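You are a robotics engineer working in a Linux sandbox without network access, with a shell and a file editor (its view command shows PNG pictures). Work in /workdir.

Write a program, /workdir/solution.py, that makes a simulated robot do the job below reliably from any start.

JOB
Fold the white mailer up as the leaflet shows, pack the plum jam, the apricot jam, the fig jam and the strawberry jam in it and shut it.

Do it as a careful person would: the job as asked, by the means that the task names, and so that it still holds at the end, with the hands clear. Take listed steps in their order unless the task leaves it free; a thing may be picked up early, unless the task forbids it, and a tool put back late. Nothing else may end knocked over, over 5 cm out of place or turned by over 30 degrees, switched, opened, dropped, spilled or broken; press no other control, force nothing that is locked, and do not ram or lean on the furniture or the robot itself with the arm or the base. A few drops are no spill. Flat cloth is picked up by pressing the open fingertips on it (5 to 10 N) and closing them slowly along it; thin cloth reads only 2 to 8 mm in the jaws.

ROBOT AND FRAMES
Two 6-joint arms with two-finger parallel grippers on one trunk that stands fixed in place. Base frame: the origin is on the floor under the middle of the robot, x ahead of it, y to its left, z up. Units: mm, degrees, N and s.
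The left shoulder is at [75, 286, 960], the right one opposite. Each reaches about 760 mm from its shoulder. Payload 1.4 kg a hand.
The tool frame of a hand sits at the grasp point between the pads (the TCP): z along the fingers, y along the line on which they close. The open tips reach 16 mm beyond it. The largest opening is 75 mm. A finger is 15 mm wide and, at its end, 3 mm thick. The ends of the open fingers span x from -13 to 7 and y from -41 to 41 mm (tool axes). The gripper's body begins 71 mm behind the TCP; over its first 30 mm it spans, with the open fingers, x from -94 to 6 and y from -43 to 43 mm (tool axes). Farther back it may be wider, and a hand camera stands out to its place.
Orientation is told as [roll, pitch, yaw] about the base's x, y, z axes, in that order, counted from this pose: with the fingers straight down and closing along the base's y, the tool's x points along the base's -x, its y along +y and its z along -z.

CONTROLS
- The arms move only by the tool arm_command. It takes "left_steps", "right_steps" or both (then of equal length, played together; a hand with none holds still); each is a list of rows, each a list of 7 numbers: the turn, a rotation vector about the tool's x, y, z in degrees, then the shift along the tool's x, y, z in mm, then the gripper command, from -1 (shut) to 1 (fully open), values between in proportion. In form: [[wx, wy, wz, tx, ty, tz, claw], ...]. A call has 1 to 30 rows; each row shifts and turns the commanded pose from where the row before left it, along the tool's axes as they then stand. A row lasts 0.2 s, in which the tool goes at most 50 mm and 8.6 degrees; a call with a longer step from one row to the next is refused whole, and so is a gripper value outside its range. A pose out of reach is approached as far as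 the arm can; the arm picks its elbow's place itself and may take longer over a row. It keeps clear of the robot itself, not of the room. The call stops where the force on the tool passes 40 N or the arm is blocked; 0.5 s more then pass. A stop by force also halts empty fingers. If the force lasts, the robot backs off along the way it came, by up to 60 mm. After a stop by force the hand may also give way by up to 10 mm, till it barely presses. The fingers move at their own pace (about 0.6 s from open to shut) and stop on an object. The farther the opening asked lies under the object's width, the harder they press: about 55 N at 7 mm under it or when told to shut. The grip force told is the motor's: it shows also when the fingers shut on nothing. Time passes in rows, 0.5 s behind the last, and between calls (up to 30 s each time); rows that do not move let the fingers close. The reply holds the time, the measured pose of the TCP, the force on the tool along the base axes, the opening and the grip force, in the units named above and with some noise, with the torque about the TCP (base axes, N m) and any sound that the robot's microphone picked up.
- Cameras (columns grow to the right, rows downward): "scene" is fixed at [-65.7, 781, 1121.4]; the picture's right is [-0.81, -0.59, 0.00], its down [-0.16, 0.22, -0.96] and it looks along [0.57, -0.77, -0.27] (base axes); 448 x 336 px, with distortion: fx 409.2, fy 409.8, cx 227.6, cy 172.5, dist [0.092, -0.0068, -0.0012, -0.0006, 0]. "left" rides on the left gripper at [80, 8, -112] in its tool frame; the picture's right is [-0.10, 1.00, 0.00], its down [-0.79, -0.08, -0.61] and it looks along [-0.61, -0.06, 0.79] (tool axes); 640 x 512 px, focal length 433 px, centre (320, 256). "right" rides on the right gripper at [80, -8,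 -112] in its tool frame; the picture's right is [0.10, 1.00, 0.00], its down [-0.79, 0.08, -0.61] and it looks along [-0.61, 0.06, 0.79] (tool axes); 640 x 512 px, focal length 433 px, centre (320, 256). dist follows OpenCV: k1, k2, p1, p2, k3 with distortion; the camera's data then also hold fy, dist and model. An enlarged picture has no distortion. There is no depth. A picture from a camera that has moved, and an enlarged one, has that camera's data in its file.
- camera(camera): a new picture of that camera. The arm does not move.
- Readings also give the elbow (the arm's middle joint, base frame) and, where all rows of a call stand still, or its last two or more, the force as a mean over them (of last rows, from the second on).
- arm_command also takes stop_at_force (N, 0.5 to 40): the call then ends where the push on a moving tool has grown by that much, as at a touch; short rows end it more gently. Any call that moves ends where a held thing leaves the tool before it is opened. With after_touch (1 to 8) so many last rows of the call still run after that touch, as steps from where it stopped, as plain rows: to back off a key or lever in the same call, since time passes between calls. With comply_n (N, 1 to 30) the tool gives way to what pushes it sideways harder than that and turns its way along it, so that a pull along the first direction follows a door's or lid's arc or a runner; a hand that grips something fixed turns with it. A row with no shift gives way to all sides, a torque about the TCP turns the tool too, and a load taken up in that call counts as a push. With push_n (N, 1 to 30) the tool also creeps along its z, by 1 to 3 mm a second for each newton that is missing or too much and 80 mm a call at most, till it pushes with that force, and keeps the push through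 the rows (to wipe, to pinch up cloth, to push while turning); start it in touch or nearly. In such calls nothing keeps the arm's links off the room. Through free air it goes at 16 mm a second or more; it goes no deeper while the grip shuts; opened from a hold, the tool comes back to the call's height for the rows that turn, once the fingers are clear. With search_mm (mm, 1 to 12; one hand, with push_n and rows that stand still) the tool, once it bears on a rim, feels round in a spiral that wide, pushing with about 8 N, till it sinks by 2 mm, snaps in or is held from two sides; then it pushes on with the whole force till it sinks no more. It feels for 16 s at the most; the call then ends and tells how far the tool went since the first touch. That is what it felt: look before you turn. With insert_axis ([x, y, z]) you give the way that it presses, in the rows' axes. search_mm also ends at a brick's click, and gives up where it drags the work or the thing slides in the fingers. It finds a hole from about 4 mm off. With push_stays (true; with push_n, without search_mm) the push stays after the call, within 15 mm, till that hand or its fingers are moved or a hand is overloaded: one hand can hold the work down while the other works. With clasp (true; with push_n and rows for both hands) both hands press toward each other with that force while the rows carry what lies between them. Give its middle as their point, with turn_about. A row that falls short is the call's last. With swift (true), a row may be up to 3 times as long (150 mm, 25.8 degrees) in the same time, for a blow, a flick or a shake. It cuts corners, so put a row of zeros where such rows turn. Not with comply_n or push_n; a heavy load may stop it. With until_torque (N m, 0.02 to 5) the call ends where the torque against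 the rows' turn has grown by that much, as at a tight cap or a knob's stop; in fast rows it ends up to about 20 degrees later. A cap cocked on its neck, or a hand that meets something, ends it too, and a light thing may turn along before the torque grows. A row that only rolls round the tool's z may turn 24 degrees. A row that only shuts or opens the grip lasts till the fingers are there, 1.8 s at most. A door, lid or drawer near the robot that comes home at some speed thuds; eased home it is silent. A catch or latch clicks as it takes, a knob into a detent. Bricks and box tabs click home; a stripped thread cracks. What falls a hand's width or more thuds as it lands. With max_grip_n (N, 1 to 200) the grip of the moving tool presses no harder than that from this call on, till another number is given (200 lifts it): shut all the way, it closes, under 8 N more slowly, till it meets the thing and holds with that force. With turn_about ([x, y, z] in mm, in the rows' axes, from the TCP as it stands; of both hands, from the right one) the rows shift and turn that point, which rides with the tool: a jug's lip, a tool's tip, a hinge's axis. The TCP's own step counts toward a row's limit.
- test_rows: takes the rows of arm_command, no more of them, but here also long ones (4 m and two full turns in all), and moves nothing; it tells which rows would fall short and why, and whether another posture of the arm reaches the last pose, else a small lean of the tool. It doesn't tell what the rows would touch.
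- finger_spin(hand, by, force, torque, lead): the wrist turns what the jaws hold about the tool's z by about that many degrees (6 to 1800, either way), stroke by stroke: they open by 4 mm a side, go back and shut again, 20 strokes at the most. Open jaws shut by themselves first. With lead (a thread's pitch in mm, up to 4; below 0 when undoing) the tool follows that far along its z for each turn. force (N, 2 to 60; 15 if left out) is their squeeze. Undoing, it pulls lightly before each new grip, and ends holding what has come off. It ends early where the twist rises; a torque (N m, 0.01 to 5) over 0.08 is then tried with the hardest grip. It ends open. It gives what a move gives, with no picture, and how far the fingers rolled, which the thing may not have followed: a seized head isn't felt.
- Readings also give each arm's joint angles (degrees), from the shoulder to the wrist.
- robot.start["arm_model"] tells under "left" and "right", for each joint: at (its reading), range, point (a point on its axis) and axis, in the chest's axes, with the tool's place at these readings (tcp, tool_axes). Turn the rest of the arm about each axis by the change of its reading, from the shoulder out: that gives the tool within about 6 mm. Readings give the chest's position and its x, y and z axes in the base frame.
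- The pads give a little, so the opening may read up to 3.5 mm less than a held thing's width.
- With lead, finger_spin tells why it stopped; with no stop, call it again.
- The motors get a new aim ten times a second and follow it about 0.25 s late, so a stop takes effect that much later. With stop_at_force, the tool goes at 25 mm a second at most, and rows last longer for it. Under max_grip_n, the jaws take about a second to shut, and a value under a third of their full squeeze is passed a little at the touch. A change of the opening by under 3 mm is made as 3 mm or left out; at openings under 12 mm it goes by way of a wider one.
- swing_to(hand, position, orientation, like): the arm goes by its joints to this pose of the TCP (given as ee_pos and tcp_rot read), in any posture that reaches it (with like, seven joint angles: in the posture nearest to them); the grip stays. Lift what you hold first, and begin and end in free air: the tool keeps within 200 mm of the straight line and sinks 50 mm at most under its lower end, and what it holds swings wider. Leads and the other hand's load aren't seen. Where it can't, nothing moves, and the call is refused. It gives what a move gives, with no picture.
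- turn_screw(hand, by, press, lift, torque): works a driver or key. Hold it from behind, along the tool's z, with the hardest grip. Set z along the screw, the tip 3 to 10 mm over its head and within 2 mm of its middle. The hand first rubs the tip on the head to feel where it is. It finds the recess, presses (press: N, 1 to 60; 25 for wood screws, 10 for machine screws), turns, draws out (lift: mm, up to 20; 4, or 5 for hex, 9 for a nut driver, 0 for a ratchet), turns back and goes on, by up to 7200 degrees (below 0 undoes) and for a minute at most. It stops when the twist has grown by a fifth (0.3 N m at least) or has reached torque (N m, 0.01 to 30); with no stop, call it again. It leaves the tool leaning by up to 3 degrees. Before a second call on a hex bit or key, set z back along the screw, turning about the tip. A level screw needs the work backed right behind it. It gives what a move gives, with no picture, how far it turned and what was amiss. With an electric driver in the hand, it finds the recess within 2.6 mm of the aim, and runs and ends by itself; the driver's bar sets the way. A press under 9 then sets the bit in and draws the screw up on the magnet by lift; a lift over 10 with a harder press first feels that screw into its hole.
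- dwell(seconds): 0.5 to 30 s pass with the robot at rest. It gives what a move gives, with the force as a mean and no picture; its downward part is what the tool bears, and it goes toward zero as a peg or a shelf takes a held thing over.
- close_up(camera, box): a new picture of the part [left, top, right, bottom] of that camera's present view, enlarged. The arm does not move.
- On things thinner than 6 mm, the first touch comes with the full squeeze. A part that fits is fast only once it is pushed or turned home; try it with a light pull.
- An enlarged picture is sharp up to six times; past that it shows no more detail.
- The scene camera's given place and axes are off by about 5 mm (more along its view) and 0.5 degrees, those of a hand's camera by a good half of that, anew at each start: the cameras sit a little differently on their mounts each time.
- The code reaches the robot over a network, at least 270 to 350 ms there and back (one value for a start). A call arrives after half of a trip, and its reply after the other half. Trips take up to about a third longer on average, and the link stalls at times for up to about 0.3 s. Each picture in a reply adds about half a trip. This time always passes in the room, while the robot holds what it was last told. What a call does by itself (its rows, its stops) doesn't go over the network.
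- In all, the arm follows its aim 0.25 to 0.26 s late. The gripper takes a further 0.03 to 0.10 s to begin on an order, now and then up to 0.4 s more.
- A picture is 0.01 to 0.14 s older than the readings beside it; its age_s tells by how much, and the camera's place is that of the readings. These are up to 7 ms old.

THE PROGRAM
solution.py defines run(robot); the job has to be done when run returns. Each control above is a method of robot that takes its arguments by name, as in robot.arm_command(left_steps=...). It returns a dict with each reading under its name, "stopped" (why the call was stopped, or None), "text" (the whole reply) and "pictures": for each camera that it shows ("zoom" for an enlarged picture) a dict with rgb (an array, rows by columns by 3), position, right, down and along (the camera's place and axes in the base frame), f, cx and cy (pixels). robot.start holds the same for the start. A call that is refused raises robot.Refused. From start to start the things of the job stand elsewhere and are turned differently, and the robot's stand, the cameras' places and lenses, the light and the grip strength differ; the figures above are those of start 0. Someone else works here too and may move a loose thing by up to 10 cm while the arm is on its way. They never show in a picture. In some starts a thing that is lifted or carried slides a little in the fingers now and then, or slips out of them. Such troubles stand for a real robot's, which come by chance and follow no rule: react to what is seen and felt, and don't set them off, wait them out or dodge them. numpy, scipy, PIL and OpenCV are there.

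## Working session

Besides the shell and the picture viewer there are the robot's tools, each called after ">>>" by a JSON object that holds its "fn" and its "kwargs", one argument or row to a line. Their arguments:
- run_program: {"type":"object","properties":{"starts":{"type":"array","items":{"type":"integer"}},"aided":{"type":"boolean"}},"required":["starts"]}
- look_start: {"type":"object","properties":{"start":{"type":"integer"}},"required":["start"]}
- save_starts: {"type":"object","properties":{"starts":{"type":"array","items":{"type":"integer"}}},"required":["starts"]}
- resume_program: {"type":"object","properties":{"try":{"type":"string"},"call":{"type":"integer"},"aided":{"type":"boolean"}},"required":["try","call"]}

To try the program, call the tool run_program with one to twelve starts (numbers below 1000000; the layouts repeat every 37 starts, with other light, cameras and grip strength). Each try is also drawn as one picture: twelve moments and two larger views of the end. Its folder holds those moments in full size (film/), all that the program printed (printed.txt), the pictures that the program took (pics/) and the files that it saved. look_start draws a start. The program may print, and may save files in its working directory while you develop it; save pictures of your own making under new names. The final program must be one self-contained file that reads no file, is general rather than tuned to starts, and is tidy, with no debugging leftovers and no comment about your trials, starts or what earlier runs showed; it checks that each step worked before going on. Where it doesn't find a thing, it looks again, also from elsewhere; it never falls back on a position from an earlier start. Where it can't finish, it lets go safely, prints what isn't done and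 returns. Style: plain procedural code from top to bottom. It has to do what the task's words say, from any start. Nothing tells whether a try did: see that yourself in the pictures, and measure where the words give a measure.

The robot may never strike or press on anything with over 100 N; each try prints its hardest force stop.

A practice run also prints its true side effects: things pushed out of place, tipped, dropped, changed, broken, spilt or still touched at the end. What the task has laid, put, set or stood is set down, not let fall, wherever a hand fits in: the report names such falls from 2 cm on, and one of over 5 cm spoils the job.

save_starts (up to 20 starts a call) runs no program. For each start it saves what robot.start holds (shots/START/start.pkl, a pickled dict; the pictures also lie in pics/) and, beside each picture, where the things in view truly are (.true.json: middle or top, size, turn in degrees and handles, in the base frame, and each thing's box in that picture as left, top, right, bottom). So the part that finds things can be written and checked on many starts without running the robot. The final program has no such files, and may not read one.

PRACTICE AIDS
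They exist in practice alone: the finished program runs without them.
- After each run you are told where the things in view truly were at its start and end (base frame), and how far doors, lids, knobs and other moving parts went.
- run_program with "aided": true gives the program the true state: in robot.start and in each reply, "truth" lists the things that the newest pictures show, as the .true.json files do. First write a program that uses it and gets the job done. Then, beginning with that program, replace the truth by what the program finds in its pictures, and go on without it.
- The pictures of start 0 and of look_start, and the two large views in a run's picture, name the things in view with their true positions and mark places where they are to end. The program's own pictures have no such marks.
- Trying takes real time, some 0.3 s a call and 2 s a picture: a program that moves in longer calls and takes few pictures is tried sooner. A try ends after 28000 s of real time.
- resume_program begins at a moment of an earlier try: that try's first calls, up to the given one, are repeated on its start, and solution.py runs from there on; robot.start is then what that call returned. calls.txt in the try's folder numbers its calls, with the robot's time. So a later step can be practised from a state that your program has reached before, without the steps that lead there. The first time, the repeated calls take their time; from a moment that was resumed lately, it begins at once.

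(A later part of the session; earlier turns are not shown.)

```bash
cd /workdir; wc -l src/*.py; md5sum solution.py; cat src/*.py | md5sum; cat src/a_geo.py src/b_card.py
```

```text
   149 src/a_geo.py
    98 src/b_card.py
   388 src/c_est.py
   269 src/d_move.py
   294 src/e_find.py
   185 src/f_place.py
   520 src/g_fold.py
   306 src/h_pack.py
  2209 total
d09388af947ee6b769e9946b6c8dc377  solution.py
d09388af947ee6b769e9946b6c8dc377  -
"""Folds a roll-end mailer from its flat blank, packs four jars of jam in it and shuts it.

Units are mm, degrees and N. A pose is a pair (TCP position, tool axes).
"""
import re
from functools import partial
from itertools import islice, product
from types import SimpleNamespace

import cv2
import numpy as np
from scipy.spatial.distance import cdist

TABLE = 770.0
SIDE = {'left': 1, 'right': -1}
OTHER = {'left': 'right', 'right': 'left'}
UP = np.array([0.0, 0.0, 1.0])
S = SimpleNamespace()    # all that is known about the robot and the job; begin() sets it up


class Upset(Exception):
    """A stroke went wrong and can be tried again."""


class Unfinished(Exception):
    """A step of the job could not be done."""


# ---------------------------------------------------------------- geometry

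def sin(angle):
    return np.sin(np.radians(angle))


def cos(angle):
    return np.cos(np.radians(angle))


def rot(vector):
    return cv2.Rodrigues(np.radians(np.asarray(vector, float)))[0]


def cross(a, b):
    return np.array([a[1] * b[2] - a[2] * b[1], a[2] * b[0] - a[0] * b[2], a[0] * b[1] - a[1] * b[0]])


def rot_vector(R):
    return np.degrees(cv2.Rodrigues(R)[0][:, 0])


def heading(azimuth):
    return np.array([cos(azimuth), sin(azimuth), 0.0])


def wrapped(angle):
    return (angle + 180.0) % 360.0 - 180.0


def tool_axes(yaw, toward=0.0, lean=0.0):
    """The tool points down, is turned by yaw, then leans till its fingers point toward an azimuth."""
    return rot(lean * heading(toward - 90)) @ rot(yaw * UP) @ np.diag([-1.0, 1.0, -1.0])


def roll_pitch_yaw(R):
    M = R @ tool_axes(0)
    return np.degrees([np.arctan2(M[2, 1], M[2, 2]), -np.arcsin(M[2, 0]), np.arctan2(M[1, 0], M[0, 0])])


# ---------------------------------------------------------------- the arms

JOINT_LOW = np.array([-148.0, -88, 2, -88, 2, -118])
JOINT_HIGH = np.array([173.0, 118, 175, 88, 178, 118])
JOINT_STIFFNESS = np.array([300.0, 330, 260, 14, 14, 8])    # N m / rad, motor and gears together
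MOTOR_GIVE = np.array([0.12, 0.12, 0.15, 3.7, 4.3, 6.3])     # degrees / N m
FRICTION_LAG = np.array([0.08, 0.18, 0.25, 0.6, 0.4, 0.25])
TIP = 16.0
FINGER_BALLS = np.array([(1, 2, 11, 5), (-4, 3, -3, 8), (-2, 5, -18, 8), (-18, 5, -18, 8), (-6, 9, -38, 12), (-30, 9, -38, 12),
                         (-8, 12, -55, 14), (-48, 12, -55, 14)], float)
BODY_BALLS = np.array([(x, y, -81, 15) for x in (-79, -56, -32, -9) for y in (-28, 0, 28)]
                      + [(x, y, -82, 11) for x in (-58, -27) for y in (-49, 49)] + [(-44, 0, z, 30) for z in (-115, -150, -185)]
                      + [(15, 3, -133, 8), (45, 6, -126, 8), (80, 8, -112, 19)], float)
FINGERS = 2 * len(FINGER_BALLS)


def joints_for(hand, p, R):
    """The joint angles of a pose, and the reach that is to spare there."""
    s = SIDE[hand]
    z = R[:, 2]
    wrist = p - 166.3 * z - 44.0 * R[:, 0] - [60, 300 * s, 960]
    azimuth = np.arctan2(wrist[1], wrist[0])
    out = heading(np.degrees(azimuth))
    pitch = np.arctan2(-z[2], z @ out)
    swing = np.arcsin(np.clip(z @ cross(UP, out), -1, 1))
    back = -(out * np.sin(pitch) + UP * np.cos(pitch))
    roll = np.arctan2(cross(back, R[:, 0]) @ z, back @ R[:, 0])
    r, h = wrist @ out - 20 - 74 * np.cos(pitch), wrist[2] + 74 * np.sin(pitch)
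    upper, fore = 264.0, 252.24
    d = np.clip(np.hypot(r, h), 30, upper + fore - 1e-6)
    shoulder = np.arctan2(r, h) - np.arccos((upper ** 2 + d ** 2 - fore ** 2) / (2 * upper * d))
    elbow = np.pi - np.arccos((upper ** 2 + fore ** 2 - d ** 2) / (2 * upper * fore)) + np.arctan2(60, 245)
    q = [-s * azimuth, shoulder, elbow, pitch - shoulder - elbow + np.pi / 2, np.pi / 2 + s * swing, -s * roll]
    return np.degrees(q), upper + fore - np.hypot(r, h)


def margin(hand, p, R):
    q, spare = joints_for(hand, p, R)
    return min(np.min(q - JOINT_LOW), np.min(JOINT_HIGH - q), spare)


def chain(hand, q):
    """The pose at these joint angles, with each joint's axis and a point on it."""
    s = SIDE[hand]
    offsets = ([60, 300 * s, 960], [20, 0, 0], [0, 0, 264], [245, 0, 60], [74, 0, 0], [0, 0, 0])
    own_axes = ([0, 0, -s], [0, 1, 0], [0, 1, 0], [0, 1, 0], [0, 0, s], [-s, 0, 0])
    p, A, points, axes = np.zeros(3), np.eye(3), [], []
    for offset, axis, angle in zip(offsets, np.array(own_axes, float), q - [0, 0, 90, 0, 90, 0]):
        p = p + A @ offset
        points.append(p)
        axes.append(A @ axis)
        A = A @ rot(axis * angle)
    R = A @ [[0, 0, 1], [0, 1, 0], [-1, 0, 0]]
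    return p + R @ [44, 0, 166.3], R, np.array(points), np.array(axes)


def torques(points, axes, at, force):
    """The joint torques in N m that a force at a point gives."""
    return np.sum(axes * np.cross(at - points, force), axis=1) / 1000


def gravity(hand, q):
    p, R, points, axes = chain(hand, q)
    masses = ((1.0, points[2], 1), (0.8, points[3], 2), (0.4, points[4], 3), (0.7, p + R @ [-44, 0, -100], 5))
    return sum(torques(points, axes, at, -9.81 * m * UP) * (np.arange(6) <= last) for m, at, last in masses)


def bulk(hand, p, R, opening):
    """Rows of (x, y, z, radius): balls that fill the fingers, then the gripper and its camera, then the forearm."""
    finger = FINGER_BALLS + [0, opening / 2, 0, 0]
    own = np.r_[finger, finger * [1, -1, 1, 1], BODY_BALLS * [1, SIDE[hand], 1, 1]]
    elbow, wrist, knuckle = chain(hand, joints_for(hand, p, R)[0])[2][2:5]
    arm = np.r_[np.linspace(knuckle, wrist, 3), np.linspace(wrist, elbow, 7)[1:]]
    return np.r_[np.c_[p + own[:, :3] @ R.T, own[:, 3]], np.c_[arm, np.full(len(arm), 35.0)]]


def outward(hand, point):
    """The azimuth from the arm's foot to a point."""
    return np.degrees(np.arctan2(point[1] - 300 * SIDE[hand], point[0] - 60))


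# ---------------------------------------------------------------- the mailer
# Its own frame: u runs from the front wall to the lid, v to the left, z up, from the middle of the floor.

CARD = 2.8


def mirrored(points, su=1, sv=1):
    return [(su * u, sv * v) for u, v in points]


def symmetric(half):
    return half + mirrored(half[::-1], sv=-1)


def die_line():
    """For each panel its parent, a point on its crease, the way it lies from there, and its outline."""
    notch = [(-120 + 10.5 * cos(a), 10.5 * sin(a)) for a in (15, 45, 70, 90)]
    corner = [(265 + 22 * sin(a), 49.5 + 22 * cos(a)) for a in (0, 22, 45, 68, 90)]
    ear = [(59, 84.8), (59, 132), (63, 136.3), (100, 136.3), (114.3, 113), (117, 84.8)]
    wing = [(122, 76.7), (123.5, 89), (131, 102), (145, 115), (169, 128.5), (203, 128.5), (222, 76.7)]
    panels = {
        'floor': (None, (0, 0), (0, 0), symmetric([(-57.5, 88.2), (57.5, 88.2)])),
        'front': ('floor', (-57.5, 0), (-1, 0), symmetric(notch + [(-120, 84.8), (-57.5, 84.8)])),
        'back': ('floor', (57.5, 0), (1, 0), symmetric([(57.5, 84.5), (120.5, 84.5)])),
        'lid': ('back', (120.5, 0), (1, 0), symmetric([(120.5, 76.7), (231, 76.7)])),
        'tuck': ('lid', (231, 0), (1, 0), symmetric([(231, 71.5)] + corner))}
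    strips = (('outer', [(57.5, 88.2), (57.5, 151.3)]), ('top', [(53.8, 151.3), (53.5, 158)]),
              ('inner', [(53.5, 158), (50.5, 216), (40, 216), (38, 219), (20, 219), (18, 216)]))
    for s in (1, -1):
        parent = 'floor'
        for name, half in strips:
            panels[name, s] = (parent, (0, half[0][1] * s), (0, s), mirrored(half + mirrored(half[::-1], -1), sv=s))
            parent = (name, s)
        panels['front ear', s] = ('front', (0, 84.8 * s), (0, s), mirrored(ear, -1, s))
        panels['back ear', s] = ('back', (0, 84.8 * s), (0, s), mirrored(ear, 1, s))
        panels['wing', s] = ('lid', (0, 76.7 * s), (0, s), mirrored(wing, 1, s))
    return panels


PANELS = die_line()
CREASES = list(PANELS)[1:]
SLOTS = [mirrored([(18, 79.5), (18, 83.5), (41, 83.5), (41, 79.5)], su, sv) for su in (1, -1) for sv in (1, -1)]


def panel_frames(folds):
    """For each panel (R, t), which take (u, v, height over the card's mid-plane) into the mailer's frame."""
    frames = {'floor': (np.eye(3), CARD / 2 * UP)}
    for name in CREASES:
        parent, at, way, _ = PANELS[name]
        R, t = frames[parent]
        Q, at = rot(np.array([way[1], -way[0], 0.0]) * folds.get(name, 0.0)), np.array([*at, 0.0])
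        frames[name] = (R @ Q, t + R @ (at - Q @ at))
    return frames


def family(name):
    """The numbers of a panel and of all that hang on it."""
    return [list(PANELS).index(name)] + [k for child in CREASES if PANELS[child][0] == name for k in family(child)]


def within(outline, point):
    return cv2.pointPolygonTest(np.float32(outline), (float(point[0]), float(point[1])), False) >= 0


def edge_samples(step=5.0):
    """Rows of (panel number, u, v, outward normal, whether it is a cut edge) along every panel's outline."""
    rows = []
    for k, (name, (_, _, _, outline)) in enumerate(PANELS.items()):
        for ring in [outline] + (SLOTS if name == 'floor' else []):
            corners = np.array(ring, float)
            for a, b in zip(corners, np.roll(corners, -1, axis=0)):
                length = np.linalg.norm(b - a)
                if length < step:
                    continue
                normal = np.array([b[1] - a[1], a[0] - b[0]]) / length
                if within(ring, (a + b) / 2 + 0.3 * normal) == (ring is outline):
                    normal = -normal
                for share in (np.arange(length // step) + 0.5) / (length // step):
                    point = a + (b - a) * share
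                    joined = ring is outline and any(within(p[3], point + 0.4 * normal) for p in PANELS.values())
                    rows.append([k, *point, *normal, not joined])
    return np.array(rows)


def panel_raster():
    """The panel number at each half millimetre of the blank, from u = -130 and v = -230; 255 is air."""
    raster = np.full((920, 860), 255, np.uint8)
    for k, outline in [*enumerate(p[3] for p in PANELS.values()), *((255, slot) for slot in SLOTS)]:
        cv2.fillPoly(raster, [np.int32(np.round((np.array(outline) + [130, 230]) * 2))], k)
    return raster


EDGES = edge_samples()
RASTER = panel_raster()
SPOTS = np.array([(RASTER[row, column], column / 2 - 130, row / 2 - 230) for row in range(0, 920, 20)
                  for column in range(0, 860, 20) if RASTER[row, column] < 255] + EDGES[::2, :3].tolist())
```

```bash
cd /workdir; cat src/c_est.py
```

```text
# ---------------------------------------------------------------- what is known, and how well
# One vector S.x with its covariance S.P holds, for each arm, how the true joints differ from their readings and
# how the camera sits; then the mailer's place on the table and the angle of each crease.

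OFFSET, FLEX, SLACK, LAG, PLAY, MOUNT = (np.arange(a, b) for a, b in ((0, 6), (6, 10), (10, 12), (12, 18), (18, 24), (24, 30)))
ARM = {'left': np.arange(30), 'right': 30 + np.arange(30)}
BOX = 60 + np.arange(3)
FOLD = {name: 63 + k for k, name in enumerate(CREASES)}
PLAY_SPREAD = 0.22
ARM_SPREAD = np.r_[[1.5, 2, 2, 2, 2, 2], [0.15, 0.3, 0.6, 0.6], [0.4, 0.4], [0.25] + [0.1] * 5, [PLAY_SPREAD] * 6,
                   [2.5, 2, 3, 0.3, 0.3, 0.3]]


def begin_estimate():
    S.x = np.zeros(63 + len(CREASES))
    S.x[BOX] = 420, 200, 0
    S.P = np.diag(np.r_[ARM_SPREAD, ARM_SPREAD, [200, 200, 90], np.zeros(len(CREASES))] ** 2)


def expect(index, value, spread):
    """Replaces what was known about these numbers."""
    S.x[index] = value
    S.P[index, :] = 0
    S.P[:, index] = 0
    S.P[index, index] = np.square(spread)


def doubt(index, spread):
    S.P[index, index] += np.square(spread)


def folds(x):
    return {name: x[k] for name, k in FOLD.items()}


def fold(name):
    return S.x[FOLD[name]]


def spread(name):
    return np.sqrt(S.P[FOLD[name], FOLD[name]])


def box_frame(x):
    return np.array([*x[BOX[:2]], TABLE]), rot(x[BOX[2]] * UP)


def world(point):
    origin, A = box_frame(S.x)
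    return origin + np.asarray(point, float) @ A.T


def joint_error(x, hand, load, way):
    """True minus read joint angles, under these gravity torques and after moving this way."""
    a = x[ARM[hand]]
    return (a[OFFSET] + a[PLAY] + a[LAG] * way + np.r_[0, a[FLEX], 0] * load
            + np.r_[0, 0, 0, a[SLACK], 0] * np.tanh(load / 0.1))


def read_joints(hand):
    roll, pitch, yaw = S.reading[hand + '_tcp_rot']
    R = rot([0, 0, yaw]) @ rot([0, pitch, 0]) @ rot([roll, 0, 0]) @ tool_axes(0)
    return joints_for(hand, np.array(S.reading[hand + '_ee_pos'], float), R)[0]


def true_pose(hand):
    q = read_joints(hand)
    return chain(hand, q + joint_error(S.x, hand, gravity(hand, q), S.way[hand]))[:2]


def fingertips(hand):
    p, R = true_pose(hand)
    return p + TIP * R[:, 2]


def gap(hand):
    return S.reading[hand + '_finger_gap']


def update(residuals, prior, free, scale, noise):
    """Moves S.x to where it best explains residuals(x), outliers aside; returns the covariance there."""
    mean, P = prior
    free = free[np.diag(P)[free] > 1e-8]
    for _ in range(2):
        r = residuals(S.x)
        J = np.zeros((len(r), len(mean)))
        for k in free:
            x = S.x.copy()
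            x[k] += 0.01
            J[:, k] = (residuals(x) - r) / 0.01
        weighted = J.T / (noise ** 2 * (1 + (r / scale) ** 2))
        posterior = np.linalg.solve(np.eye(len(mean)) + P @ weighted @ J, P)
        S.x = mean + posterior @ weighted @ (J @ (S.x - mean) - r)
    return (posterior + posterior.T) / 2


# ---------------------------------------------------------------- pictures

FINGER = np.array([(x, y, z) for z, back, thick in ((16, -4, 3), (-11, -23, 7), (-37, -42, 18), (-51, -58, 25), (-62, -75, 25))
                   for x in (back, 6) for y in (0, thick)], float)


def camera_mount(x, hand):
    """The camera's place and its right, down and along axes in the tool's frame."""
    s = SIDE[hand]
    along = np.array([-0.6095, -0.0597 * s, 0.7906])
    right = np.array([-0.0975 * s, 0.9952, 0.0])
    a = x[ARM[hand]][MOUNT]
    return a[:3] + [80, 7.85 * s, -111.45], rot(a[3:]) @ np.column_stack([right, np.cross(along, right), along])


def camera_pose(x, view):
    p, R = chain(view.hand, view.q + joint_error(x, view.hand, view.load, view.way))[:2]
    place, axes = camera_mount(x, view.hand)
    return p + R @ place, R @ axes


def project(view, camera, points):
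    local = (points - camera[0]) @ camera[1]
    return view.centre + view.f * local[..., :2] / np.maximum(local[..., 2:], 1.0)


def rays(view, camera, pixels):
    flat = (pixels - view.centre) / view.f
    return np.concatenate([flat, np.ones_like(flat[..., :1])], axis=-1) @ camera[1].T


def sample(image, pixels):
    """The image's values at these pixels, zero beyond its border."""
    pixels = np.float32(pixels)
    if not len(pixels):
        return np.zeros(pixels.shape[:-1] + image.shape[2:])
    values = cv2.remap(image, pixels.reshape(len(pixels), -1, 2), None, cv2.INTER_LINEAR)
    return values.reshape(pixels.shape[:-1] + image.shape[2:])


def make_view(hand, picture):
    """A hand camera's picture with the state of the arms."""
    q, other = read_joints(hand), OTHER[hand]
    return prepared(SimpleNamespace(hand=hand, q=q, load=gravity(hand, q), way=S.way[hand].copy(), gap=gap(hand),
                                    rgb=picture['rgb'], f=picture['f'], centre=np.array([picture['cx'], picture['cy']]) - 0.5,
                                    other=bulk(other, *true_pose(other), gap(other))))


def prepared(view):
    """Adds to a view where neither hand hides anything, and its log brightness and warmth."""
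    view.clear = np.ones(view.rgb.shape[:2], np.float32)
    view.clear[385:] = 0
    for s in (1, -1):
        finger = project(view, camera_mount(S.x, view.hand), (FINGER + [0, view.gap / 2, 0]) * [1, s, 1])
        for k in range(0, len(FINGER) - 4, 4):
            cv2.fillConvexPoly(view.clear, cv2.convexHull(np.int32(finger[k:k + 8])), 0)
    camera = camera_pose(S.x, view)
    for ball, pixel in zip(view.other, project(view, camera, view.other[:, :3])):
        depth = (ball[:3] - camera[0]) @ camera[1][:, 2]
        if depth > 40:
            cv2.circle(view.clear, np.int32(pixel).tolist(), int((ball[3] + 4) * view.f / depth), 0, -1)
    view.clear = cv2.erode(view.clear, np.ones((15, 15)), borderValue=0)
    logs = np.log(cv2.GaussianBlur(view.rgb.astype(np.float32), (0, 0), 0.7) + 12)
    bright = logs.mean(axis=2)
    view.tones = np.dstack([bright - np.percentile(bright[:385], 92), logs[..., 0] - logs[..., 2]])
    return view


def look(hand):
    return make_view(hand, S.robot.camera(camera=hand)['pictures'][hand])


def fit_fingertips(views):
    """Finds how the camera sits on its gripper from where the open fingertips show in these views."""
    view = views[0]
    grey = np.percentile([v.rgb.mean(axis=2) for v in views], 70, axis=0).astype(np.float32)
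    tips = np.array([[5.7, s * (view.gap / 2 + 2), 15.6] for s in (1, -1)])
    seen = []
    for u, v in np.int32(project(view, camera_mount(S.x, view.hand), tips)) - 25:
        patch = cv2.resize(grey[v:v + 60, u:u + 50], None, fx=4, fy=4)
        dark = patch < (np.percentile(patch[-30:], 10) + np.median(patch[:40])) / 2
        labels = cv2.connectedComponents(np.uint8(dark))[1]
        rows, columns = np.nonzero(labels == np.bincount(labels[-8:][dark[-8:]], minlength=1).argmax())
        seen.append([u + columns[rows < rows.min() + 10].mean() / 4 - 0.4, v + rows.min() / 4 - 0.5])
    S.P = update(lambda x: (project(view, camera_mount(x, view.hand), tips) - seen).ravel(),
                 (S.x, S.P), ARM[view.hand][MOUNT], 25, 1.0)


def panel_poses(x):
    origin, A = box_frame(x)
    frames = panel_frames(folds(x))
    return np.array([A @ frames[name][0] for name in PANELS]), np.array([origin + A @ frames[name][1] for name in PANELS])


def on_panels(poses, panel, points):
    return np.einsum('nij,nj->ni', poses[0][panel], points) + poses[1][panel]


def first_panel(poses, eye, directions):
    """For each ray the number of the panel that it meets first, or -1, and how far along the ray that is."""
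    starts = np.einsum('kj,kji->ki', eye - poses[1], poses[0])[:, None]
    along = directions @ poses[0]
    depth = -starts[..., 2] / np.where(np.abs(along[..., 2]) < 1e-9, 1e-9, along[..., 2])
    cell = np.int32(np.clip((starts[..., :2] + depth[..., None] * along[..., :2] + [130.25, 230.25]) * 2, 0, [859, 919]))
    depth[(RASTER[cell[..., 1], cell[..., 0]] != np.arange(len(PANELS))[:, None]) | (depth < 0)] = np.inf
    return np.where(np.isfinite(depth.min(axis=0)), depth.argmin(axis=0), -1), depth.min(axis=0)


def outline(x, view, whole=False):
    """The places where the view should show white card end, at the table or at a brown cut edge.

    Each has its panel, its point there, its pixel and the picture's direction away from the white.
    With whole, those that the gripper hides or that lie beyond the picture are kept.
    """
    camera, poses = camera_pose(x, view), panel_poses(x)
    panel, cut = EDGES[:, 0].astype(int), EDGES[:, 5] > 0
    facing = np.sign(np.sum((camera[0] - poses[1]) * poses[0][:, :, 2], axis=1))
    near = np.c_[EDGES[:, 1:3], facing[panel] * CARD / 2]
    far, outward = near * [1, 1, -1], np.c_[EDGES[:, 3:5], np.zeros(len(EDGES))]

    def pixels(points):
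        return project(view, camera, on_panels(poses, panel, points))

    def first(at):
        return first_panel(poses, camera[0], rays(view, camera, at))

    at, behind = pixels(near), pixels(far)
    normal = (pixels(near + np.cross(outward, UP)) - at)[:, ::-1] * [1, -1]
    normal /= np.linalg.norm(normal, axis=1, keepdims=True) + 1e-9
    normal *= np.sign(np.sum(normal * (pixels(near + outward) - at), axis=1, keepdims=True))
    stripe = cut & (np.sum((behind - at) * normal, axis=1) > 1.5)
    depth = (on_panels(poses, panel, near) - camera[0]) @ camera[1][:, 2]
    middle = (at + behind) / 2
    shown = (depth > 30) & (first(middle)[1] > depth - 1.5)
    inside = first(middle - 4 * normal)[0]
    outside, outside_depth = first(np.where(stripe[:, None], behind, middle) + 4 * normal)
    own = shown & (inside == panel) & (stripe & (outside_depth > depth - 6) | (outside < 0))
    beyond = shown & stripe & (outside >= 0) & (outside_depth > depth + 6)
    panel, points = np.r_[panel[own], panel[beyond]], np.r_[near[own], far[beyond]]
    at, normal = np.r_[at[own], behind[beyond]], np.r_[normal[own], -normal[beyond]]
    use = whole | (sample(view.clear, at) > 0.99)
    return SimpleNamespace(panel=panel[use], points=points[use], at=at[use], normal=normal[use])


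def contrast(view, at, normal):
    """How much the picture turns from white to brown or dark across these places; 1 is a clear edge."""
    (bright, warm), (bright_out, warm_out) = (np.moveaxis(sample(view.tones, at + d * normal), -1, 0) for d in (-1.5, 1.5))
    white = (np.clip((0.55 - np.minimum(warm, sample(view.tones, at - 3.5 * normal)[..., 1])) / 0.2, 0, 1)
             * np.clip((bright + 1.3) / 0.4, 0, 1))
    return white * np.maximum((warm_out - warm) / 0.25 + np.clip(bright - bright_out - 0.1, 0, 0.5), 0)


def contrast_along(view, edges, steps):
    normal = edges.normal[:, None]
    return contrast(view, edges.at[:, None] + steps[:, None] * normal, normal)


def support(x, view):
    """How well the view bears this state out: outline that shows counts for it, outline that does not against it."""
    edges = outline(x, view)
    if not len(edges.at):
        return 0.0
    steps = np.arange(-3.0, 3.1)
    return np.sum((np.minimum(contrast_along(view, edges, steps), 1) * (1 - 0.1 * np.abs(steps))).max(axis=1) - 0.35)


def search_pose(view, span, turn):
    """The mailer's pose, within span and turn of the estimate, whose outline the view shows best."""
    camera, edges = camera_pose(S.x, view), outline(S.x, view, whole=True)
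    origin = box_frame(S.x)[0]
    points = on_panels(panel_poses(S.x), edges.panel, edges.points) - origin
    bins = np.degrees(np.arctan2(edges.normal[:, 1], edges.normal[:, 0]))
    pixels = np.dstack(np.meshgrid(np.arange(0.0, 640), np.arange(0.0, 386)))
    maps = [np.minimum(contrast(view, pixels, heading(a)[:2]), 1) * view.clear[:386] for a in range(0, 360, 30)]
    best = np.zeros(3)
    for cell, spans, turns in ((span / 9, span, turn), (span / 30, span / 6, min(span / 15, turn))):
        blur = int(cell * view.f / np.linalg.norm(origin - camera[0])) // 2 * 2 + 3
        wide = np.pad([(cv2.blur(cv2.dilate(m, np.ones((blur, blur))), (blur, blur)) - 0.35) * view.clear[:386] for m in maps],
                      ((0, 0), (1, 1), (1, 1)))
        shifts = best[:2] + np.reshape(np.meshgrid(*[np.arange(-spans, spans + 0.01, cell)] * 2), (2, -1)).T
        results = []
        for angle in best[2] + np.linspace(-turns, turns, 2 * int(turns / cell * 2.5) + 1):
            at = project(view, camera, origin + points @ rot(angle * UP).T + np.c_[shifts, np.zeros(len(shifts))][:, None])
            at = np.int32(np.clip(at + 1.5, 0, [641, 387]))
            scores = wide[np.int32(np.round((bins - angle) / 30)) % 12, at[..., 1], at[..., 0]].sum(axis=1)
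            scores -= 6 * (np.sum(shifts ** 2, axis=1) / span ** 2 + (angle / turn) ** 2)
            results.append((scores.max(), *shifts[scores.argmax()], angle))
        best = np.array(max(results)[1:])
    return S.x[BOX] + best


def search_fold(view, k, mean, spread):
    """The angle of one crease that the view bears out best."""
    def score(angle):
        x = S.x.copy()
        x[k] = angle
        return support(x, view) - ((angle - mean) / spread) ** 2

    reach = min(3 * spread, 110)
    angles = mean + np.linspace(-reach, reach, 2 * int(reach / 2.5) + 1)
    return max(np.minimum(angles, 92) if k == FOLD['lid'] else angles, key=score)


def match_edges(view, reach):
    """Finds the mailer's outline within reach pixels of where it should be."""
    edges = outline(S.x, view)
    edges.tried = edges.panel
    if len(edges.at) < 15:
        return None
    steps = np.arange(-reach - 0.5, reach + 0.51, 0.5)
    line = contrast_along(view, edges, steps)
    k, rows = (np.minimum(line, 1.5) + 0.1 * line - 0.3 * np.abs(steps) / reach)[:, 1:-1].argmax(axis=1) + 1, np.arange(len(line))
    before, peak, after = line[rows, k - 1], line[rows, k], line[rows, k + 1]
    offset = steps[k] + 0.25 * np.clip((before - after) / np.minimum(before - 2 * peak + after, -1e-6), -2, 2)
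    edges.at += offset[:, None] * edges.normal
    for name in ('panel', 'points', 'at', 'normal'):
        setattr(edges, name, getattr(edges, name)[peak > 0.35])
    return edges if len(edges.at) >= 12 else None


def edge_residuals(x, view, edges):
    at = project(view, camera_pose(x, view), on_panels(panel_poses(x), edges.panel, edges.points))
    return np.sum((at - edges.at) * edges.normal, axis=1)


def jump_to(view, pose, free):
    """Moves the estimate till the view shows the mailer as at this pose; returns the prior that goes with that.

    Where the errors of the arm cannot explain so long a jump, the mailer has been moved.
    """
    corners = np.array([[u, v, z] for u in (-80, 120) for v in (-120, 120) for z in (0.0, 60.0)])

    def corner_places(x):
        (origin, A), (eye, axes) = box_frame(x), camera_pose(x, view)
        return ((origin + corners @ A.T - eye) @ axes).ravel()

    mean, P = S.x, S.P.copy()
    found = mean.copy()
    found[BOX] = pose
    for moved in (False, True):
        S.x = found
        P[BOX, BOX] += moved * np.square([60.0, 60.0, 15.0])
        update(lambda x: corner_places(x) - corner_places(found), (mean, P), free, 1e3, 2.0)
        jump = (S.x - mean)[free]
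        if jump @ np.linalg.pinv(P[np.ix_(free, free)]) @ jump < 25:
            break
    return mean, P


def fit_view(view, span=20.0, turn=6.0):
    """Refines the estimate by one view, searching within span and turn of it.

    Returns the share of the outline in view that fits. A crease that was in doubt stays so unless its panel fits.
    """
    free = np.r_[ARM[view.hand], BOX, list(FOLD.values())]
    unsure = [name for name in CREASES if spread(name) > 3]
    rough = bool(np.diag(S.P)[ARM[view.hand][OFFSET]][3:].sum() > 9)
    mean, P = prior = jump_to(view, search_pose(view, span, turn), free)
    for reach in (30, 24, 18, 14) * rough + (10, 6, 3):
        edges = match_edges(view, reach)
        if edges is None:
            return 0.0
        S.P = update(lambda x: edge_residuals(x, view, edges), prior, free, max(reach / 3, 1.2), max(reach / 2, 2.5))
        for k in [FOLD[name] for name in unsure if reach == 10]:
            S.x[k] = search_fold(view, k, mean[k], np.sqrt(P[k, k]))
    fitting = edges.panel[np.abs(edge_residuals(S.x, view, edges)) < 2]
    for name in unsure:
        k = FOLD[name]
        if np.isin(fitting, family(name)).sum() < max(5, 0.4 * np.isin(edges.tried, family(name)).sum()):
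            expect(k, mean[k], np.sqrt(P[k, k]))
    return len(fitting) / max(len(edges.tried), 40)


def best_fit(view, searches):
    """Fits a view by one (start, span, turn) after another till it fits well, and tells whether it does.

    The wider a search is, the better its fit has to be to count.
    """
    x, P = S.x, S.P
    best = (0.4, x, P)
    for start, span, turn in searches:
        S.x, S.P = x.copy(), P.copy()
        S.x[BOX] = start
        share = fit_view(view, span, turn)
        if share > best[0] + 0.17 * (span > 20):
            best = (share, S.x, S.P)
        if best[0] > 0.6:
            break
    S.x, S.P = best[1:]
    return S.x is not x
```

```bash
cd /workdir; cat src/d_move.py
```

```text
# ---------------------------------------------------------------- moving

def aim(pose, grip, force=(0, 0, 0), off=(0, 0, TIP), shut=False):
    """A way point: the true pose, the opening, and the force to give there at a point of the tool.

    With shut the jaws are told to close all the way, and the opening is the one that they should stop at.
    """
    return SimpleNamespace(p=np.asarray(pose[0], float), R=pose[1], grip=grip, force=np.asarray(force, float),
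                           off=np.asarray(off, float), shut=shut)


def at(point, axes, grip=0.0, finger=0, force=(0, 0, 0), shut=False):
    """A way point told in the mailer's frame: where the fingertips are, or the inner edge of one of them."""
    A = box_frame(S.x)[1]
    R = A @ axes
    off = [0, finger * (grip / 2 + 0.7), TIP]
    return aim((world(point) - R @ off, R), grip, A @ np.asarray(force, float), off, shut)


def on(panel, angles, point, axes, grip, force=(0, 0, 0), shut=False):
    """A way point that rides with a panel when the creases stand at these angles; told as for the flat blank."""
    R, t = panel_frames({**folds(S.x), **angles})[panel]
    return at(t + R @ np.asarray(point, float), R @ axes, grip, 0, force, shut)


def shifted(point, shift):
    return aim((point.p + shift, point.R), point.grip, shut=point.shut)


def take_reading(reply):
    """Keeps a reply, and follows the way that each joint last moved and what that does to its play."""
    S.reading = reply
    S.clicked |= 'click' in reply['text']
    for hand in SIDE:
        q = read_joints(hand)
        kept = np.ones(len(S.x))
        kept[ARM[hand][PLAY]] = np.exp(-np.abs(q - S.joints[hand]) / 30)
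        S.x = S.x * kept
        S.P = S.P * np.outer(kept, kept) + np.diag((1 - kept ** 2) * PLAY_SPREAD ** 2)
        S.way[hand] = np.clip(S.way[hand] + (q - S.joints[hand]) / 0.4, -1, 1)
        S.joints[hand] = q


def felt(hand):
    return np.linalg.norm(S.reading[hand + '_contact_force'])


def squeeze(hand):
    return S.reading[hand + '_finger_force']


def forget_aim(hand):
    """After a stop the commanded pose is no longer known, and is reckoned from the readings."""
    q = read_joints(hand)
    p, _, points, axes = chain(hand, q)
    load = torques(points, axes, p, S.reading[hand + '_contact_force']) + axes @ S.reading[hand + '_ft_torque']
    S.command[hand], S.reckoned[hand] = chain(hand, q - MOTOR_GIVE * load)[:2], True
    S.aim[hand] = aim(true_pose(hand), S.aim[hand].grip, shut=S.aim[hand].shut)


def claw(point):
    return -1.0 if point.shut else float(np.clip(point.grip / 37.5 - 1, -1, 1))


def rows_through(hand, points):
    """Rows for arm_command, with the arm's errors and its give under each point's force allowed for."""
    rows, way, last = [], S.way[hand], joints_for(hand, S.aim[hand].p, S.aim[hand].R)[0]
    for point in points:
        q = joints_for(hand, point.p, point.R)[0]
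        way, last = np.clip(way + (q - last) / 0.4, -1, 1), q
        give = np.degrees(torques(*chain(hand, q)[2:], point.p + point.R @ point.off, point.force) / JOINT_STIFFNESS)
        p, R = chain(hand, q - joint_error(S.x, hand, gravity(hand, q), way) + give + FRICTION_LAG * way)[:2]
        p0, R0 = S.command[hand]
        turn, shift = rot_vector(R0.T @ R), p - p0
        count = int(max(np.linalg.norm(turn) / 8.5, np.linalg.norm(shift) / 49)) + 1
        for k in range(count):
            rows.append([*(turn / count).tolist(), *((R0 @ rot(turn * k / count)).T @ shift / count).tolist(), claw(point)])
        S.command[hand], S.aim[hand] = (p, R), point
    return rows


def between(last, points, step):
    """The way points with straight steps of at most this length filled in."""
    out = []
    for point in points:
        turn = rot_vector(last.R.T @ point.R)
        count = int(max(np.linalg.norm(point.p - last.p) / step, np.linalg.norm(turn) / min(7, step / 2),
                        np.linalg.norm(point.force - last.force) / 3)) + 1
        for share in np.arange(1, count + 1) / count:
            p, grip, force, off = (a + (b - a) * share for a, b in (
                (last.p, point.p), (last.grip, point.grip), (last.force, point.force), (last.off, point.off)))
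            out.append(aim((p, last.R @ rot(turn * share)), grip, force, off, point.shut))
        last = point
    return out


def send(rows, grip_limit=None):
    """Runs these rows of each hand."""
    limit = {'max_grip_n': grip_limit} if grip_limit else {}
    take_reading(S.robot.arm_command(**{hand + '_steps': own for hand, own in rows.items()}, **limit))
    for hand in SIDE:
        if S.reading['stopped'] or f'{hand} hand out of reach' in S.reading['text']:
            forget_aim(hand)


def drive(ways, step=30.0, rest=1, grip_limit=None):
    """Takes one hand or both through their way points, with some rows of rest at the end.

    A hand that holds the mailer down takes up its push again after a stop. Card that comes out of the jaws is no
    reason to give up, as long as no jar is being carried.
    """
    ways = {hand: between(S.aim[hand], points, step) for hand, points in ways.items()}
    if min(margin(hand, point.p, point.R) for hand, points in ways.items() for point in points) < -1:
        raise Upset('a way point is out of reach')
    count = max(map(len, ways.values())) + rest
    ways = {hand: points + points[-1:] * (count - len(points)) for hand, points in ways.items()}
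    done = 0
    while done < count:
        for hand, point in S.holding.items():
            if hand not in ways and S.aim[hand] is not point:
                send({hand: rows_through(hand, [point])})
        rows = {hand: rows_through(hand, points[done:done + 24])[:30] for hand, points in ways.items()}
        length, aims = max(map(len, rows.values())), dict(S.aim)
        send({hand: own + [[0.0] * 6 + own[-1][6:]] * (length - len(own)) for hand, own in rows.items()}, grip_limit)
        row = re.search(r'stopped in row (\d+).*left the tool', S.reading['text'])
        if row and not S.carrying:
            done += max(int(row[1]) - 1, 1)
        elif S.reading['stopped'] or any(np.linalg.norm(S.aim[hand].p - aims[hand].p) > 20 for hand in ways):
            raise Upset('the arm was stopped')
        else:
            done += 24


def move(hand, points, step=30.0, rest=1, grip_limit=None):
    drive({hand: points}, step, rest, grip_limit)


def set_jaws(hand, opening):
    """Moves the jaws alone."""
    last = S.aim[hand]
    S.aim[hand] = aim((last.p, last.R), opening, last.force, last.off)
    send({hand: [[0.0] * 6 + [claw(S.aim[hand])]] * 7}, 200)


# ---------------------------------------------------------------- choosing postures and ways

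def card_points(x):
    return on_panels(panel_poses(x), SPOTS[:, 0].astype(int), np.c_[SPOTS[:, 1:], np.zeros(len(SPOTS))])


def bulks(hand, points):
    return np.vstack([bulk(hand, point.p, point.R, point.grip) for point in points])


def to_things(points):
    """How far these points are from the robot's stand, the leaflet, the tray and the jars.

    The leaflet may be anywhere beyond the blank, except where a jar is being fetched from.
    """
    height = points[:, 2] - TABLE
    gaps = [np.maximum(points[:, 0] - 130, height - 130),
            np.maximum(S.far + 0.3 * height - points[:, 0], 110 - np.linalg.norm(points[:, :2] - S.fetching, axis=1))]
    if S.tray is not None:
        gaps.append(np.maximum(np.abs((points - S.tray[0]) @ S.tray[1])[:, :2].max(axis=1) - 90, height - 12))
    gaps += [np.maximum(np.linalg.norm(points[:, :2] - jar, axis=1) - 28, height - 56) for jar in S.jars]
    return np.min(gaps, axis=0)


def room(hand, point, card, other=None, first=FINGERS):
    """The room that the hand has at a way point. The fingers may touch the card unless first is 0.

    Where the hand presses down, how far that is from the table's edge counts as room too.
    """
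    balls = bulk(hand, point.p, point.R, point.grip)
    places, gaps = balls[:, :3], to_things(balls[:, :3])
    gaps[first:] = np.min([gaps[first:], places[first:, 2] - TABLE - 2, cdist(places[first:], card).min(axis=1)], axis=0)
    if other is not None:
        gaps = np.minimum(gaps, (cdist(places, other[:, :3]) - other[:, 3]).min(axis=1) - 32)
    pressing = [point.p[0] + point.R[0] @ [point.off[0], s * point.grip / 2, point.off[2]] - S.edge
                for s in (1, -1) if point.force[2] < -10]
    return min([np.min(gaps - balls[:, 3]), *pressing])


def easiest(hand, point, options, keys, other=None, further=lambda P: []):
    """Plans a stroke: of the (cost, option) pairs it takes the one whose key way points are best reached and have room.

    point(option, ...) makes the stroke's way points; keys and further list some, given that function with the option
    filled in. At the further ones the card will have moved. A score of 14 is the best; under 0 the stroke may well fail.
    """
    card, best = card_points(S.x), (-15.0, 0, options[0][1])
    for cost, option in sorted(options, key=lambda pair: pair[0]):
        if 14 - cost <= best[0]:
            break
        P, reach, tight = partial(point, option), 14, 0
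        checks = [(key, card) for key in keys(P)] + [(key, [[0, 0, 0]]) for key in further(P)]
        for key, _ in checks:
            spare = margin(hand, key.p, key.R)
            reach = min(reach, spare - 3 * max(4 - spare, 0))
            if reach - cost <= best[0]:
                break
        for key, obstacle in checks:
            if reach + tight - cost <= best[0]:
                break
            tight = min(tight, room(hand, key, obstacle, other) - 8)
        if reach + tight - cost > best[0]:
            best = (reach + tight - cost, cost, option)
    P = partial(point, best[2])
    return SimpleNamespace(hand=hand, score=best[0] + 0.6 * best[1], option=best[2], point=P,
                           bulk=bulks(hand, keys(P) + further(P)))


def other_hand(hand):
    return bulks(OTHER[hand], [S.aim[OTHER[hand]]])


def swing(hand, start, end):
    """Way points that turn the joints evenly from one way point to another."""
    first, last = joints_for(hand, start.p, start.R)[0], joints_for(hand, end.p, end.R)[0]
    count = int(np.abs(last - first).max() / 5) + 1
    return [aim(chain(hand, q)[:2], end.grip, shut=end.shut) for q in np.linspace(first, last, count + 1)[1:-1]] + [end]


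def go(hand, point, rest=1):
    """Goes through free air to a way point, by as high a way as it takes to keep clear."""
    start, card, other, ways = S.aim[hand], card_points(S.x), other_hand(hand), []
    need = min(20, *(room(hand, end, card, other, 0) - 2 for end in (start, point)))
    for lift in (0, 40, 80, 130):
        ends = [shifted(end, UP * min(lift, max(TABLE + 90 + lift - end.p[2], 0))) for end in (start, point)]
        if lift == 0 or all(margin(hand, end.p, end.R) >= min(margin(hand, low.p, low.R), 3)
                            for end, low in zip(ends, (start, point))):
            way = [ends[0], *swing(hand, *ends), point] if lift else swing(hand, start, point)
            ways.append((min(room(hand, step, card, other, 0) for step in way), way))
            if ways[-1][0] >= need:
                break
    move(hand, max(ways, key=lambda pair: pair[0])[1], rest=rest)
    if S.reckoned[hand]:
        p, R = S.command[hand]
        like = np.insert(joints_for(hand, p, R)[0], 2, 0)
        try:
            take_reading(S.robot.swing_to(hand=hand, position=p.tolist(), orientation=roll_pitch_yaw(R).tolist(),
                                          like=like.tolist()))
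            S.reckoned[hand] = False
        except S.robot.Refused:
            pass


def park(hand):
    s = SIDE[hand]
    point = aim((np.array([290, 470 * s, 980]), tool_axes(10 * s)), 75)
    if np.linalg.norm(S.aim[hand].p - point.p) > 30:
        go(hand, point)


def withdraw(hand):
    """Lets go of whatever the hand is at, and draws it back along its fingers and up."""
    S.holding.pop(hand, None)
    for _ in range(3):
        last = S.aim[hand] = aim(true_pose(hand), gap(hand))
        if last.p[2] > TABLE + 165:
            return
        eased = aim((last.p + 2 * UP, last.R), min(last.grip + 16, 75))
        back = shifted(eased, 35 * UP - 35 * last.R[:, 2])
        high = shifted(back, UP * max(TABLE + 170 - back.p[2], 0))
        try:
            return move(hand, [eased] * 4 + [point for point in (back, high) if margin(hand, point.p, point.R) > 0], 12, 1, 200)
        except Upset:
            pass
```

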